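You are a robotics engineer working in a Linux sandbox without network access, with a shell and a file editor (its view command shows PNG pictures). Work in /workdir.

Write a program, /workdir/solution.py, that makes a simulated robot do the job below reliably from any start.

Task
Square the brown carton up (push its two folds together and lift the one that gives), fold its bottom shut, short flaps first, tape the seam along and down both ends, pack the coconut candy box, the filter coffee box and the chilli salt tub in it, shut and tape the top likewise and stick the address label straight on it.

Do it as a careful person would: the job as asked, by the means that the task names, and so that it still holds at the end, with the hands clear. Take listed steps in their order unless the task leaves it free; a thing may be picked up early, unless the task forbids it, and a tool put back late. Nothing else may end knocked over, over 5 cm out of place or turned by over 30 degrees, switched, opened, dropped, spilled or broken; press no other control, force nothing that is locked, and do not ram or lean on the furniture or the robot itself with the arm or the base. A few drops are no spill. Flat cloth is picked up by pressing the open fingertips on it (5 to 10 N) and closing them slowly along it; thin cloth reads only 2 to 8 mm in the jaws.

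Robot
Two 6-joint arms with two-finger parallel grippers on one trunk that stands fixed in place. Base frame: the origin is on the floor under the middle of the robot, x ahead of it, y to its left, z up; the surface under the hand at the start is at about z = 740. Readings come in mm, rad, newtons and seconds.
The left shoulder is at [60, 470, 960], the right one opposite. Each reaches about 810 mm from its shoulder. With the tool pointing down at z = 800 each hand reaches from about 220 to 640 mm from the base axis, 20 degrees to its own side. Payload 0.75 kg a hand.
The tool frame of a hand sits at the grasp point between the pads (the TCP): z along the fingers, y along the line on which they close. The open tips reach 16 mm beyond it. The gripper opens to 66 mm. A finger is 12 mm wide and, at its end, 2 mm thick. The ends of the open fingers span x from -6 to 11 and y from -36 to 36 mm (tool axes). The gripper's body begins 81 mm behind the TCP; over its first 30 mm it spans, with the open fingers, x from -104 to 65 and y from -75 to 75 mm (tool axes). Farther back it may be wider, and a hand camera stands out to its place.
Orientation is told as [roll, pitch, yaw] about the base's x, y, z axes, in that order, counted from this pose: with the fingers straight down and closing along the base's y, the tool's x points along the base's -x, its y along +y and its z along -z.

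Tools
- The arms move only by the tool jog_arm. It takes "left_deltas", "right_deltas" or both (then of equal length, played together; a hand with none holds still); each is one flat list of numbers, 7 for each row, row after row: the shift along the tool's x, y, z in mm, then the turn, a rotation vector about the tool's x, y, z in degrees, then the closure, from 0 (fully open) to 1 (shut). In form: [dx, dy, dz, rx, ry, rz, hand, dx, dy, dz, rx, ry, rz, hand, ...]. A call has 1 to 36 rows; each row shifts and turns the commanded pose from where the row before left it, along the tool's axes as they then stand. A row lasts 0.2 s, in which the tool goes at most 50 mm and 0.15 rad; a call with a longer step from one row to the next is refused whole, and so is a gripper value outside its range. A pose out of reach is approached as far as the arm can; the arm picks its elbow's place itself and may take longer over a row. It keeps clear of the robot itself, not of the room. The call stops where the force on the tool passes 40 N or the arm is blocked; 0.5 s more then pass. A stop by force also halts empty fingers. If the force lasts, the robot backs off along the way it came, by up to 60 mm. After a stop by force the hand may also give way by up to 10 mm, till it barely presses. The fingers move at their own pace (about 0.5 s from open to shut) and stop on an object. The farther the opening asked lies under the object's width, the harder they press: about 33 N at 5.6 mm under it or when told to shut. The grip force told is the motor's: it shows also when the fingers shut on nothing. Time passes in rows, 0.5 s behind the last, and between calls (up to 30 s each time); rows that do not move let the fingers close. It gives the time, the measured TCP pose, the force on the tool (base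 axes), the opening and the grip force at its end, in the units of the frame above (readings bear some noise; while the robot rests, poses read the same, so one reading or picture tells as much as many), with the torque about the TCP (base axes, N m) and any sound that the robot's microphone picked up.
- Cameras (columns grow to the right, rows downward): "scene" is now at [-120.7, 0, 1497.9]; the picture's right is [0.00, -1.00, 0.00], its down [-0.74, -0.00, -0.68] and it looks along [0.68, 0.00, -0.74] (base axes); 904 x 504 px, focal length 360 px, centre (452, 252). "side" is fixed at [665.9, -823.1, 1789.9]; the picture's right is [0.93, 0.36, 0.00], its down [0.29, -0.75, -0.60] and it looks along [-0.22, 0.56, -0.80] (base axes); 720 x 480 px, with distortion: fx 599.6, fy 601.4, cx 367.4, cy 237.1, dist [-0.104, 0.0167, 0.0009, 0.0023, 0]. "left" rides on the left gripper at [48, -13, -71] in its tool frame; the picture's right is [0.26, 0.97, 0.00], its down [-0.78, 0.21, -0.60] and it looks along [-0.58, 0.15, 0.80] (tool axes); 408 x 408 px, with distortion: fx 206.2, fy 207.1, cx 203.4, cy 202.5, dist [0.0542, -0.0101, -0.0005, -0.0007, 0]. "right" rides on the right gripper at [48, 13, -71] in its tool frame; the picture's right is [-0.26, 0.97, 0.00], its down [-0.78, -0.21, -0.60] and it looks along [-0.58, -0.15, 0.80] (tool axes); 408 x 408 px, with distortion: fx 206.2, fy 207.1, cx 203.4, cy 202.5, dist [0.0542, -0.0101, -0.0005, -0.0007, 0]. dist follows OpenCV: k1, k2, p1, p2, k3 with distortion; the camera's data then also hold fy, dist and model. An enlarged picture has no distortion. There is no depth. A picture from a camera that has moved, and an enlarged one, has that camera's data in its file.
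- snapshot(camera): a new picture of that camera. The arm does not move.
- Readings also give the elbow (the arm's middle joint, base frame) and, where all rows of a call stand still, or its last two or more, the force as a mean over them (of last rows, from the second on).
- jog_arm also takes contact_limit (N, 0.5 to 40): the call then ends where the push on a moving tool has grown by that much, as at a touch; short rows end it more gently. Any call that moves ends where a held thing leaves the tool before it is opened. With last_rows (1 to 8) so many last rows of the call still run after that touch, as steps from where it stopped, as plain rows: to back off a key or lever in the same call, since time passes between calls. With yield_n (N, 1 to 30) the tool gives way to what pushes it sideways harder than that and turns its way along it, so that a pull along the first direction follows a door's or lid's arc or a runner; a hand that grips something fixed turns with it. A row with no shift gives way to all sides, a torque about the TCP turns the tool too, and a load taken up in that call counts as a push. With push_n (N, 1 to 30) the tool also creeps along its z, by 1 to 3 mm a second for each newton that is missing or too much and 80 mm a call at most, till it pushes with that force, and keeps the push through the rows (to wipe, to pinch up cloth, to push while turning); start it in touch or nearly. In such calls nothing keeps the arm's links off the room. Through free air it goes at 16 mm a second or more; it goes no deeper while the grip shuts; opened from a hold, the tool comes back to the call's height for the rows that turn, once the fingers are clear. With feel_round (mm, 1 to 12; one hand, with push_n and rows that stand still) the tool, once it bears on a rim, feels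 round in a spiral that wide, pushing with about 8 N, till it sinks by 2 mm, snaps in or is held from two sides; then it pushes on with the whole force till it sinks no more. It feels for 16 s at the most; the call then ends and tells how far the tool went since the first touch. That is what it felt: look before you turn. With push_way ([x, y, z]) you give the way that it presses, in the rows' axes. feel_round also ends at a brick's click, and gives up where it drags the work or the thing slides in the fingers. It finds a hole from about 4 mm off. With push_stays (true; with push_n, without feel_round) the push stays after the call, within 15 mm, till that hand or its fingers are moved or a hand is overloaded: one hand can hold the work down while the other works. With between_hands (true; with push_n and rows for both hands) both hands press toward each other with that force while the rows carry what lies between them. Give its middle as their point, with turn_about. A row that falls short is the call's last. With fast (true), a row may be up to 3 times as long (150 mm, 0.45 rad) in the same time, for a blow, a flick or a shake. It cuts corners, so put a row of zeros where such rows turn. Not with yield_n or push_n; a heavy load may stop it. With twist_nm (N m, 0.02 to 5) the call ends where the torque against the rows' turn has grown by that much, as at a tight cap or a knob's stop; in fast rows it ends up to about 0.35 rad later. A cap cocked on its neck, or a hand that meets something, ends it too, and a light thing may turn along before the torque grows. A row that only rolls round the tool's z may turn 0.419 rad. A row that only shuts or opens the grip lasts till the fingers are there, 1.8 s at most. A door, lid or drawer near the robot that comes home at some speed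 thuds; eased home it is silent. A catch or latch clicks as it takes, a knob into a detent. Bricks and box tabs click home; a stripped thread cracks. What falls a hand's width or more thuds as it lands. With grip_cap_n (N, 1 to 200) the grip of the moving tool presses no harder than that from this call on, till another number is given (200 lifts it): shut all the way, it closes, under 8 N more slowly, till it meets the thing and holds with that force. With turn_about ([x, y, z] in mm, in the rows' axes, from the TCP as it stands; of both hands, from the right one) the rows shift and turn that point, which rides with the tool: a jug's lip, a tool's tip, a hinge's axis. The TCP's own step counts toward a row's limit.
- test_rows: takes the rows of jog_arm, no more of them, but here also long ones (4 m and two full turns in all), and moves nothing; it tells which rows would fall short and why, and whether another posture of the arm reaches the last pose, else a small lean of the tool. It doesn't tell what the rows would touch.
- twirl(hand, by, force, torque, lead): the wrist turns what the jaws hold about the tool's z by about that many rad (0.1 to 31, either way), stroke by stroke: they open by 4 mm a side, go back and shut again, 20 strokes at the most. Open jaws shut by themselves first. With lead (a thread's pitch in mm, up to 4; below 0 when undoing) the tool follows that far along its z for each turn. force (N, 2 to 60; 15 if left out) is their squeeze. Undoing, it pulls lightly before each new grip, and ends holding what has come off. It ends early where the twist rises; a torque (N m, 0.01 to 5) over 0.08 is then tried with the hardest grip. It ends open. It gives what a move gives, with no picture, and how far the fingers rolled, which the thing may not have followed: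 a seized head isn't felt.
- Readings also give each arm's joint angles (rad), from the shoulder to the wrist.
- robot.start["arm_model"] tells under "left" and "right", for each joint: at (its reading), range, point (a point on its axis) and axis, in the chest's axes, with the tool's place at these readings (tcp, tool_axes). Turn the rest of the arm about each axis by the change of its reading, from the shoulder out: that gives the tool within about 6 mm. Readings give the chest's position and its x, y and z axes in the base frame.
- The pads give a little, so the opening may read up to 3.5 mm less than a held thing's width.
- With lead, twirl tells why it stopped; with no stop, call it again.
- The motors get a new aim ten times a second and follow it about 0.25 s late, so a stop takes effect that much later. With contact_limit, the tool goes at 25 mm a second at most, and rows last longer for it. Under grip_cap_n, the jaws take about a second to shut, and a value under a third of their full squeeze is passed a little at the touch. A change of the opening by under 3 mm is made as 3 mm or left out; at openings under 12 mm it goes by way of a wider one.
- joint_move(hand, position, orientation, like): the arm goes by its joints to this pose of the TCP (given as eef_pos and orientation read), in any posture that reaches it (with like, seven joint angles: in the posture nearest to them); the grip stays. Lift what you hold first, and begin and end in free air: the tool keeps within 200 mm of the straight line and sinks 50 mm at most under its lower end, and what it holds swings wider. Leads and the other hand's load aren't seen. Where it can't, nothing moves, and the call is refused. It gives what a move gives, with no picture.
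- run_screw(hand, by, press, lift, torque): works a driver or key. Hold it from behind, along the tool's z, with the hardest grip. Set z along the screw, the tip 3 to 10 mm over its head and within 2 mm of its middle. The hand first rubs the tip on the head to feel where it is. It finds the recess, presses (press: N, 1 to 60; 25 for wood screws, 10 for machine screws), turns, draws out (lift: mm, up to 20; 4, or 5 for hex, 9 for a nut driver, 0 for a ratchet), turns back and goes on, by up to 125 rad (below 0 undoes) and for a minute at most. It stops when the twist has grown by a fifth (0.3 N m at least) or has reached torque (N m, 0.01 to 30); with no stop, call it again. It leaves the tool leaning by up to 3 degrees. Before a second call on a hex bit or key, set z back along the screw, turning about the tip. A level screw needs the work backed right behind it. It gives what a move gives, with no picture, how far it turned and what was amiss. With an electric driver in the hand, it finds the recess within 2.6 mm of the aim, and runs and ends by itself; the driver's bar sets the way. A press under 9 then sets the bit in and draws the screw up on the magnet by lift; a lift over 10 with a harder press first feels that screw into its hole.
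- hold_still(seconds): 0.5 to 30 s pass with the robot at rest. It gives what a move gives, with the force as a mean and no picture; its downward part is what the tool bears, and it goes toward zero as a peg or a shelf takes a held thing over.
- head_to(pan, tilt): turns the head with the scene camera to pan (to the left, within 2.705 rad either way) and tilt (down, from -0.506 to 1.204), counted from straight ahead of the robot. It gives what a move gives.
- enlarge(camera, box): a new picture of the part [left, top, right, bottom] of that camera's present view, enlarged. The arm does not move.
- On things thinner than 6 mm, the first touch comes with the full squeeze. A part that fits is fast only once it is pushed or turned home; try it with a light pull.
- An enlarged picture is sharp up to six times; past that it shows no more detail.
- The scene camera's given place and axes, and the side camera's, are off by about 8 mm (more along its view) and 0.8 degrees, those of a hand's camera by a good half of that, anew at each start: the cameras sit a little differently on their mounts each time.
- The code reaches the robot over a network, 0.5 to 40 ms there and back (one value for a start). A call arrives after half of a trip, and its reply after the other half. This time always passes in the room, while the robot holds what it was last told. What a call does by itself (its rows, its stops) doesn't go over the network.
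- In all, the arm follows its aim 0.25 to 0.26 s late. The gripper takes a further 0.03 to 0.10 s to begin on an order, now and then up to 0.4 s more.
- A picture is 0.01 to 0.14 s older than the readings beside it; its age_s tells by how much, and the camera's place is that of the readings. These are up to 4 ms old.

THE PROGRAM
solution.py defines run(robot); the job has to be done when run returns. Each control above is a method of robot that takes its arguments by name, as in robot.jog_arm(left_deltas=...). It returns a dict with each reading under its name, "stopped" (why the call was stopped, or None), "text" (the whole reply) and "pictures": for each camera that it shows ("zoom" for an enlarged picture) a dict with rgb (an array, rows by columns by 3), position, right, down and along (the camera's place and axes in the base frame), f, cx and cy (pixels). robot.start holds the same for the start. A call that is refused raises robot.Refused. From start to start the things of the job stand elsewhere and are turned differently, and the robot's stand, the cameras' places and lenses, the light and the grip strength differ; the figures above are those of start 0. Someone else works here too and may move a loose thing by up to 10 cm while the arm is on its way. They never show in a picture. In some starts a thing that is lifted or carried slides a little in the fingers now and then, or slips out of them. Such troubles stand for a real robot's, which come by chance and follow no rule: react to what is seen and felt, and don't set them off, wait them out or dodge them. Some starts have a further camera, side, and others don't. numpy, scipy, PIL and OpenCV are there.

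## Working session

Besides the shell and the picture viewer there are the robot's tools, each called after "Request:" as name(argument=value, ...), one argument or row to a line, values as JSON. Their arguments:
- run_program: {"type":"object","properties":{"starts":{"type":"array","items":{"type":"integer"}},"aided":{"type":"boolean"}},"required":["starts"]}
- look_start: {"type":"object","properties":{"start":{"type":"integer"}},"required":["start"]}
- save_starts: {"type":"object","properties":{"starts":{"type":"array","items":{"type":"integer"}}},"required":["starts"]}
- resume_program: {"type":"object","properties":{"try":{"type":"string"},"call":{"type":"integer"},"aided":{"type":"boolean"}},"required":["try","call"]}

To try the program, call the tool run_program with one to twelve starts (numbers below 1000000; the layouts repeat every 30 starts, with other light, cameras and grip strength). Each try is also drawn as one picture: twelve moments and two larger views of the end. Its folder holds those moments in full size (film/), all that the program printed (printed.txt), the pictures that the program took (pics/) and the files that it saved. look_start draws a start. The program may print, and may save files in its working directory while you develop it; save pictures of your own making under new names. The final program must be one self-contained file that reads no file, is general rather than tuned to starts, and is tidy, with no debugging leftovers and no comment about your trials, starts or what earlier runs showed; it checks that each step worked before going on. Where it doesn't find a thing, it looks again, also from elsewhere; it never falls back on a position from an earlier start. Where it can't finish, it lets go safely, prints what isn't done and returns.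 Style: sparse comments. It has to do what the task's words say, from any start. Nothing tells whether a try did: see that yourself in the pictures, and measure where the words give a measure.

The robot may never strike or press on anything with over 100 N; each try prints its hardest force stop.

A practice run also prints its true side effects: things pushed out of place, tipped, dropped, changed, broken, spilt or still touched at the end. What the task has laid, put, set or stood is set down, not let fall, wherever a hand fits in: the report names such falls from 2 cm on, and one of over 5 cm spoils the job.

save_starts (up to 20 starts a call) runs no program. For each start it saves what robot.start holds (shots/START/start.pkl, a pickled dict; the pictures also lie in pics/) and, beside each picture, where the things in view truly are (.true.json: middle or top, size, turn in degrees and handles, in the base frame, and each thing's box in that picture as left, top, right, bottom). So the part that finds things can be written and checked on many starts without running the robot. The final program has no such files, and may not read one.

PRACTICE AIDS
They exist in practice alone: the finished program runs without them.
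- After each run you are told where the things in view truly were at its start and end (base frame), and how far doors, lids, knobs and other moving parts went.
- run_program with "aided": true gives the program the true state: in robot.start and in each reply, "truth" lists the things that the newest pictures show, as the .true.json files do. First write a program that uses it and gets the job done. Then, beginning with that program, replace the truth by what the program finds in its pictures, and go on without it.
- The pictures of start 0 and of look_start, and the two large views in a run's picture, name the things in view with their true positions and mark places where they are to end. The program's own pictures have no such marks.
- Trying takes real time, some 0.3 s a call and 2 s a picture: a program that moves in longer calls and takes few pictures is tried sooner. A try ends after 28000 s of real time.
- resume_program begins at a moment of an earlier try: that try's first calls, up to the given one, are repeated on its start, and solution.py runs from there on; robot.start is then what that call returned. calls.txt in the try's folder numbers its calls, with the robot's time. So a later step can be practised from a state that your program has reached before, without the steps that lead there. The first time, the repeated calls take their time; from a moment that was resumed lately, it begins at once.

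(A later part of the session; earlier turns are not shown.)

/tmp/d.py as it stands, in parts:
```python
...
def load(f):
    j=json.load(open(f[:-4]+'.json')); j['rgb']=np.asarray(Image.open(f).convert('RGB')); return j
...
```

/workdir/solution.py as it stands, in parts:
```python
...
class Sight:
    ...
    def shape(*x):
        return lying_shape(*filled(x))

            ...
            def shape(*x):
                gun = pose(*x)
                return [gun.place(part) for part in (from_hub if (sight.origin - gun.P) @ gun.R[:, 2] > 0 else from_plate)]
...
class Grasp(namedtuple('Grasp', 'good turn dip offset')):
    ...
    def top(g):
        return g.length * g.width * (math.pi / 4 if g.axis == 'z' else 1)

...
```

View /workdir/v/ends.png

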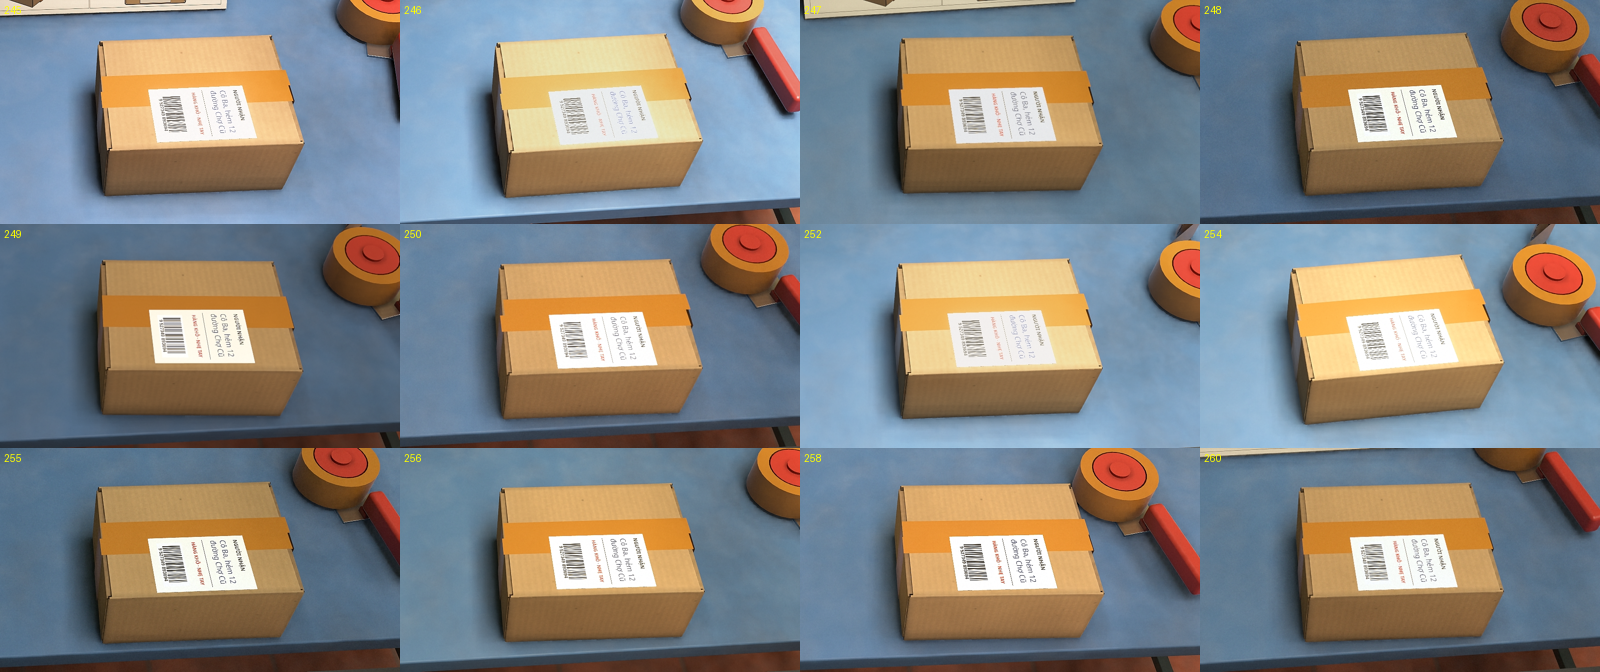

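View /workdir/v/walls.png

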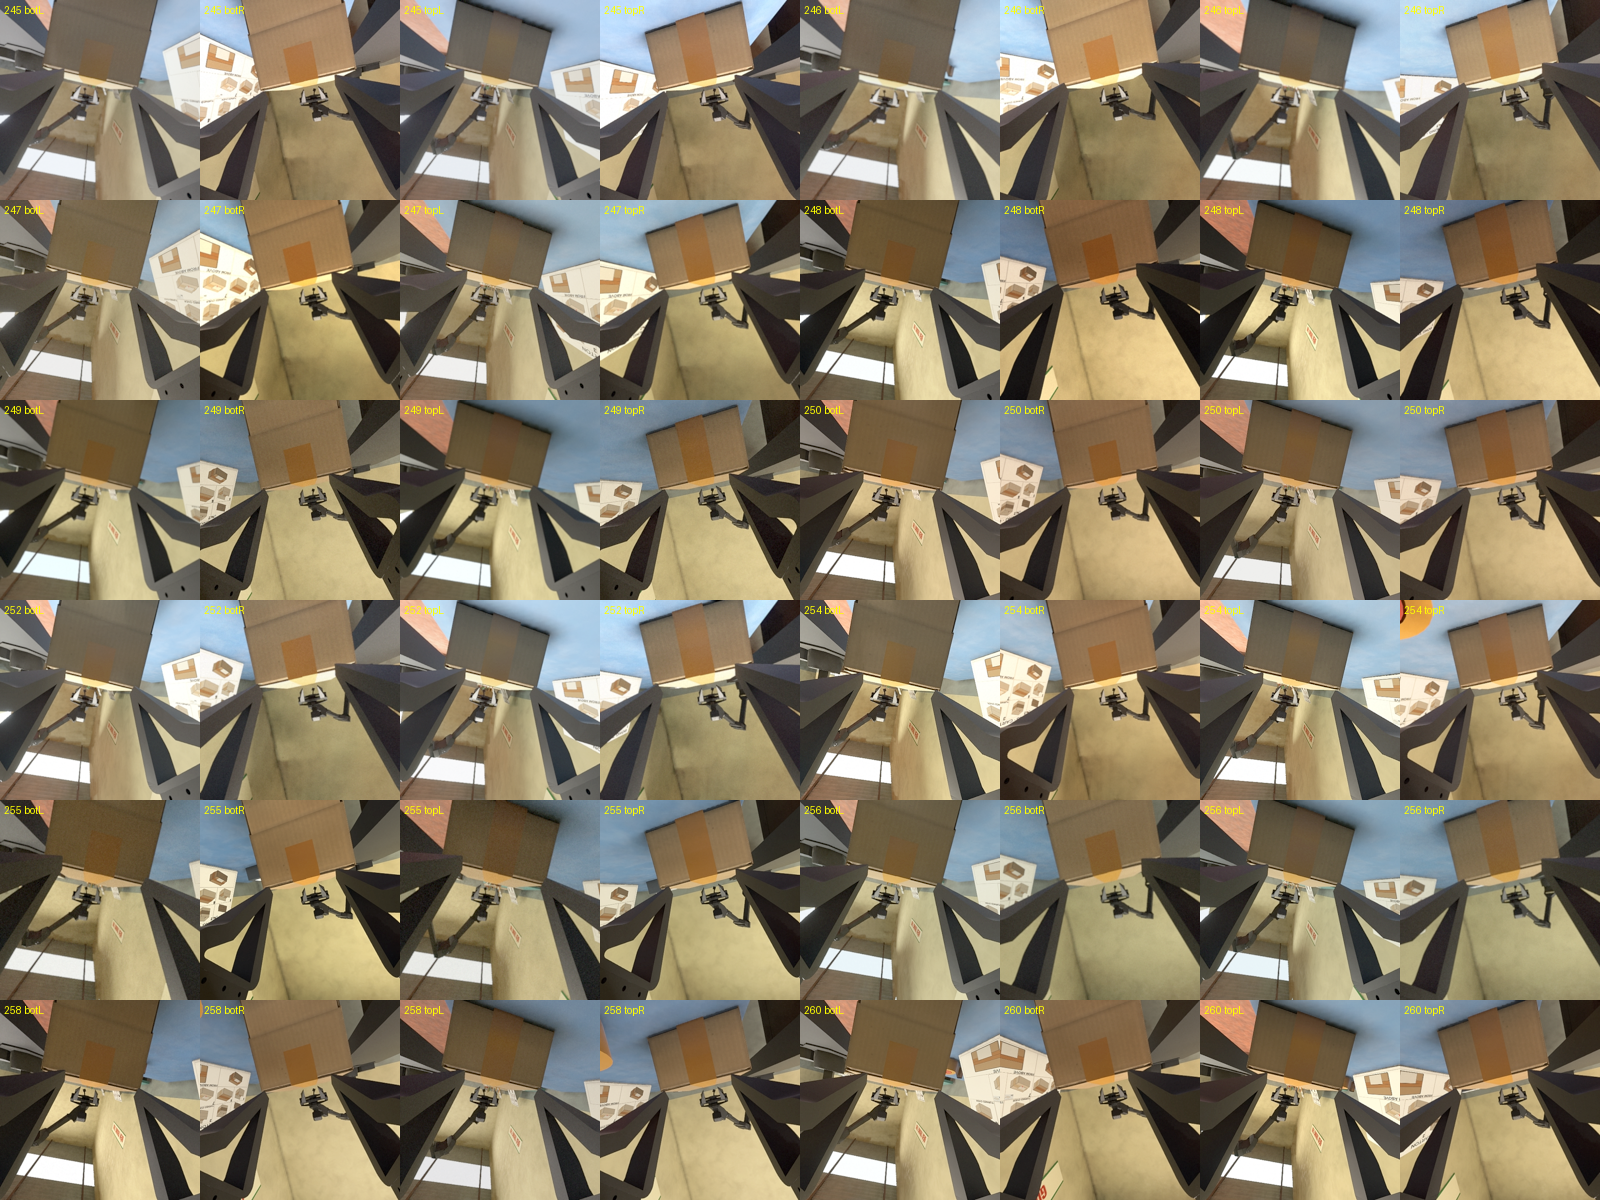

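```bash
cd /workdir && cat dev/ends.py; echo ------; cat dev/walls.py; ls
```

```text
import sys,glob
from PIL import Image, ImageDraw
run=sys.argv[1]; ds=sorted(glob.glob(f'/workdir/runs/{run}_start*')); W,H=400,224
out=Image.new('RGB',(W*4,H*((len(ds)+3)//4)))
for i,d in enumerate(ds):
    f=sorted(glob.glob(d+'/pics/*_zoom.png'))[-1]; im=Image.open(f).convert('RGB'); im=im.resize((W,H)); ImageDraw.Draw(im).text((4,4),d.split('start')[-1],fill='yellow'); out.paste(im,(i%4*W,i//4*H))
out.save('/workdir/v/ends.png')
------
# hand-camera pictures of both end walls from the last check of each taping
import sys,glob,json
from PIL import Image, ImageDraw
import numpy as np
run=sys.argv[1]; ds=sorted(glob.glob(f'/workdir/runs/{run}_start*')); S=200
out=Image.new('RGB',(S*8,S*((len(ds)+1)//2)))
for i,d in enumerate(ds):
    fs=sorted(glob.glob(d+'/pics/*_zoom.png'))
    hand=[]
    for f in fs:
        j=json.load(open(f[:-4]+'.json'))
        hand.append((int(f.split('/')[-1][:3]) if f.split('/')[-1][3]=='_' else int(f.split('/')[-1][:4]),f,j['position']))
    hand.sort()
    pairs=[(a,b) for a,b in zip(hand,hand[1:]) if b[0]==a[0]+1 and a[2][2]<1100 and b[2][2]<1100 and a[2][1]-b[2][1]>300]
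    txt=open(d+"/printed.txt").read()
    if "Not done" in txt and "label" not in txt: continue
    packs=[h[0] for h in hand if h[2][2]<1100 and not any(h in p for p in pairs) and h[0]>pairs[0][0][0]]
    bottom=[p for p in pairs if p[0][0]<packs[0]][-1]; top=pairs[-1]
    for k,h in enumerate(bottom+top):
        im=Image.open(h[1]).convert('RGB').resize((S,S)); a=np.asarray(im)/255.; g=np.log(.5)/np.log(np.clip(a[50:150,50:150].mean(),.05,.5)); im=Image.fromarray((a**g*255).astype('uint8')); ImageDraw.Draw(im).text((4,4),d.split('start')[-1]+' '+['botL','botR','topL','topR'][k],fill='yellow')
        out.paste(im,((i%2*4+k)*S,i//2*S))
out.save('/workdir/v/walls.png')
dev
fitk.py
fitlag.py
fitlag2.py
keep
lay.py
mk.sh
mk2.sh
mk3.sh
mkfinal.sh
mont.py
pics
runs
shots
solution.py
src
st.py
stages.txt
stages2.txt
start0
t1.py
t10.py
t11.py
t12.py
t13.py
t2.py
t3.py
t4.py
t5.py
t6.py
t7.py
t8.py
t9.py
tab.py
v
```

```bash
cd /workdir && cat > dev/walls2.py <<'E'
import sys,glob,json,cv2
from PIL import Image, ImageDraw
import numpy as np
run=sys.argv[1]; ds=sorted(glob.glob(f'/workdir/runs/{run}_start*')); W,H=266,190
out=Image.new('RGB',(W*6,H*4))
for i,d in enumerate(ds):
    hand=[]
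    for f in sorted(glob.glob(d+'/pics/*_zoom.png')):
        j=json.load(open(f[:-4]+'.json'))
        hand.append((int(f.split('/')[-1].split('_')[0]),f,j['position']))
    hand.sort()
    pairs=[(a,b) for a,b in zip(hand,hand[1:]) if b[0]==a[0]+1 and a[2][2]<1100 and b[2][2]<1100 and a[2][1]-b[2][1]>300]
    packs=[h[0] for h in hand if h[2][2]<1100 and not any(h in p for p in pairs) and h[0]>pairs[0][0][0]]
    bottom=[p for p in pairs if p[0][0]<packs[0]][-1]; top=pairs[-1]
    for k,h in enumerate((bottom[0],top[0])):
        a=np.asarray(Image.open(h[1]).convert('RGB')).astype(np.float32); n=a.shape[0]
        a=cv2.GaussianBlur(a,(0,0),n/250)[:int(n*.5),int(n*.15):int(n*.85)]
        r=np.log((a[...,0]+2)/(a[...,2]+2))
        hh,ww=r.shape; c=r[int(hh*.3):int(hh*.75),int(ww*.25):int(ww*.75)]
        lo,hi=np.percentile(c,[3,97]); g=np.clip((r-lo+.3*(hi-lo))/(1.3*(hi-lo)),0,1)
        im=Image.fromarray((g*255).astype('uint8')).convert('RGB').resize((W,H))
        ImageDraw.Draw(im).text((4,4),d.split('start')[-1]+' '+['botL','topL'][k],fill='red')
        out.paste(im,((i%3*2+k)*W,i//3*H))
out.save('/workdir/v/walls2.png')
E
python3 dev/walls2.py 128; python3 -m py_compile solution.py && echo compiles; grep -nE "open\(|truth|pickle|imwrite|\.save\(|DEV" solution.py; grep -n "#" solution.py | head -60
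```

```text
compiles
24:# ---------------------------------------------------------------- geometry
99:# ---------------------------------------------------------------- arm model
161:# ---------------------------------------------------------------- motion
448:# ---------------------------------------------------------------- shapes
551:# ---------------------------------------------------------------- vision
870:# ---------------------------------------------------------------- finding the bearings
1032:# ---------------------------------------------------------------- squaring the carton up
1176:        right.withdraw()  # before the left hand, or the wall springs back and shoves the carton away
1200:# ---------------------------------------------------------------- standing and turning the carton
1340:# ---------------------------------------------------------------- folding the flaps
1469:# ---------------------------------------------------------------- the tape gun
1711:# ---------------------------------------------------------------- taping
1836:# ---------------------------------------------------------------- turning the carton upright
1893:# ---------------------------------------------------------------- packing
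1897:# The right end stays empty, for the short flap there is bent far in.
2104:# ---------------------------------------------------------------- the label
2218:# ---------------------------------------------------------------- the job
```

View /workdir/v/walls2.png

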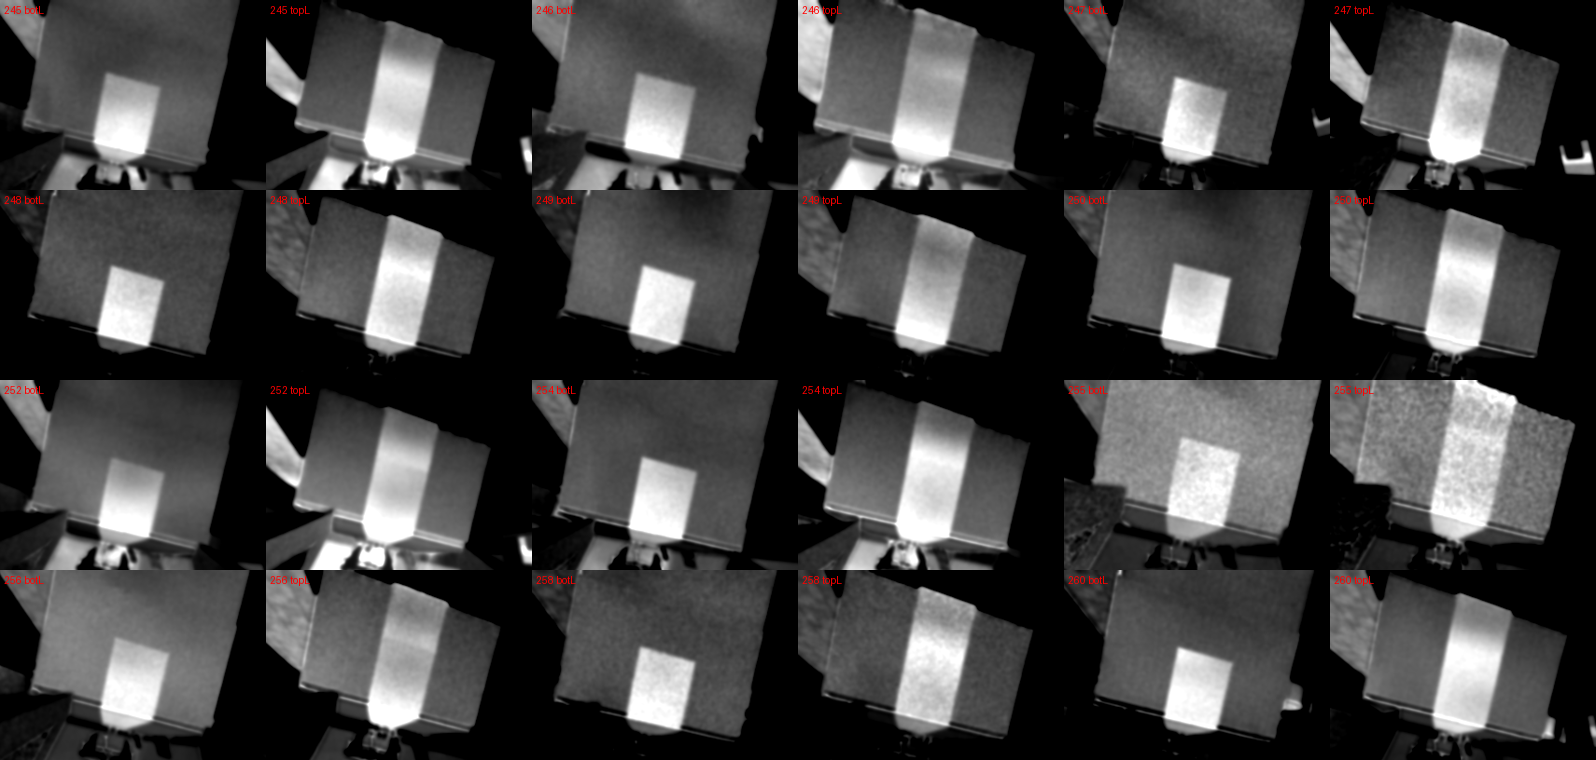

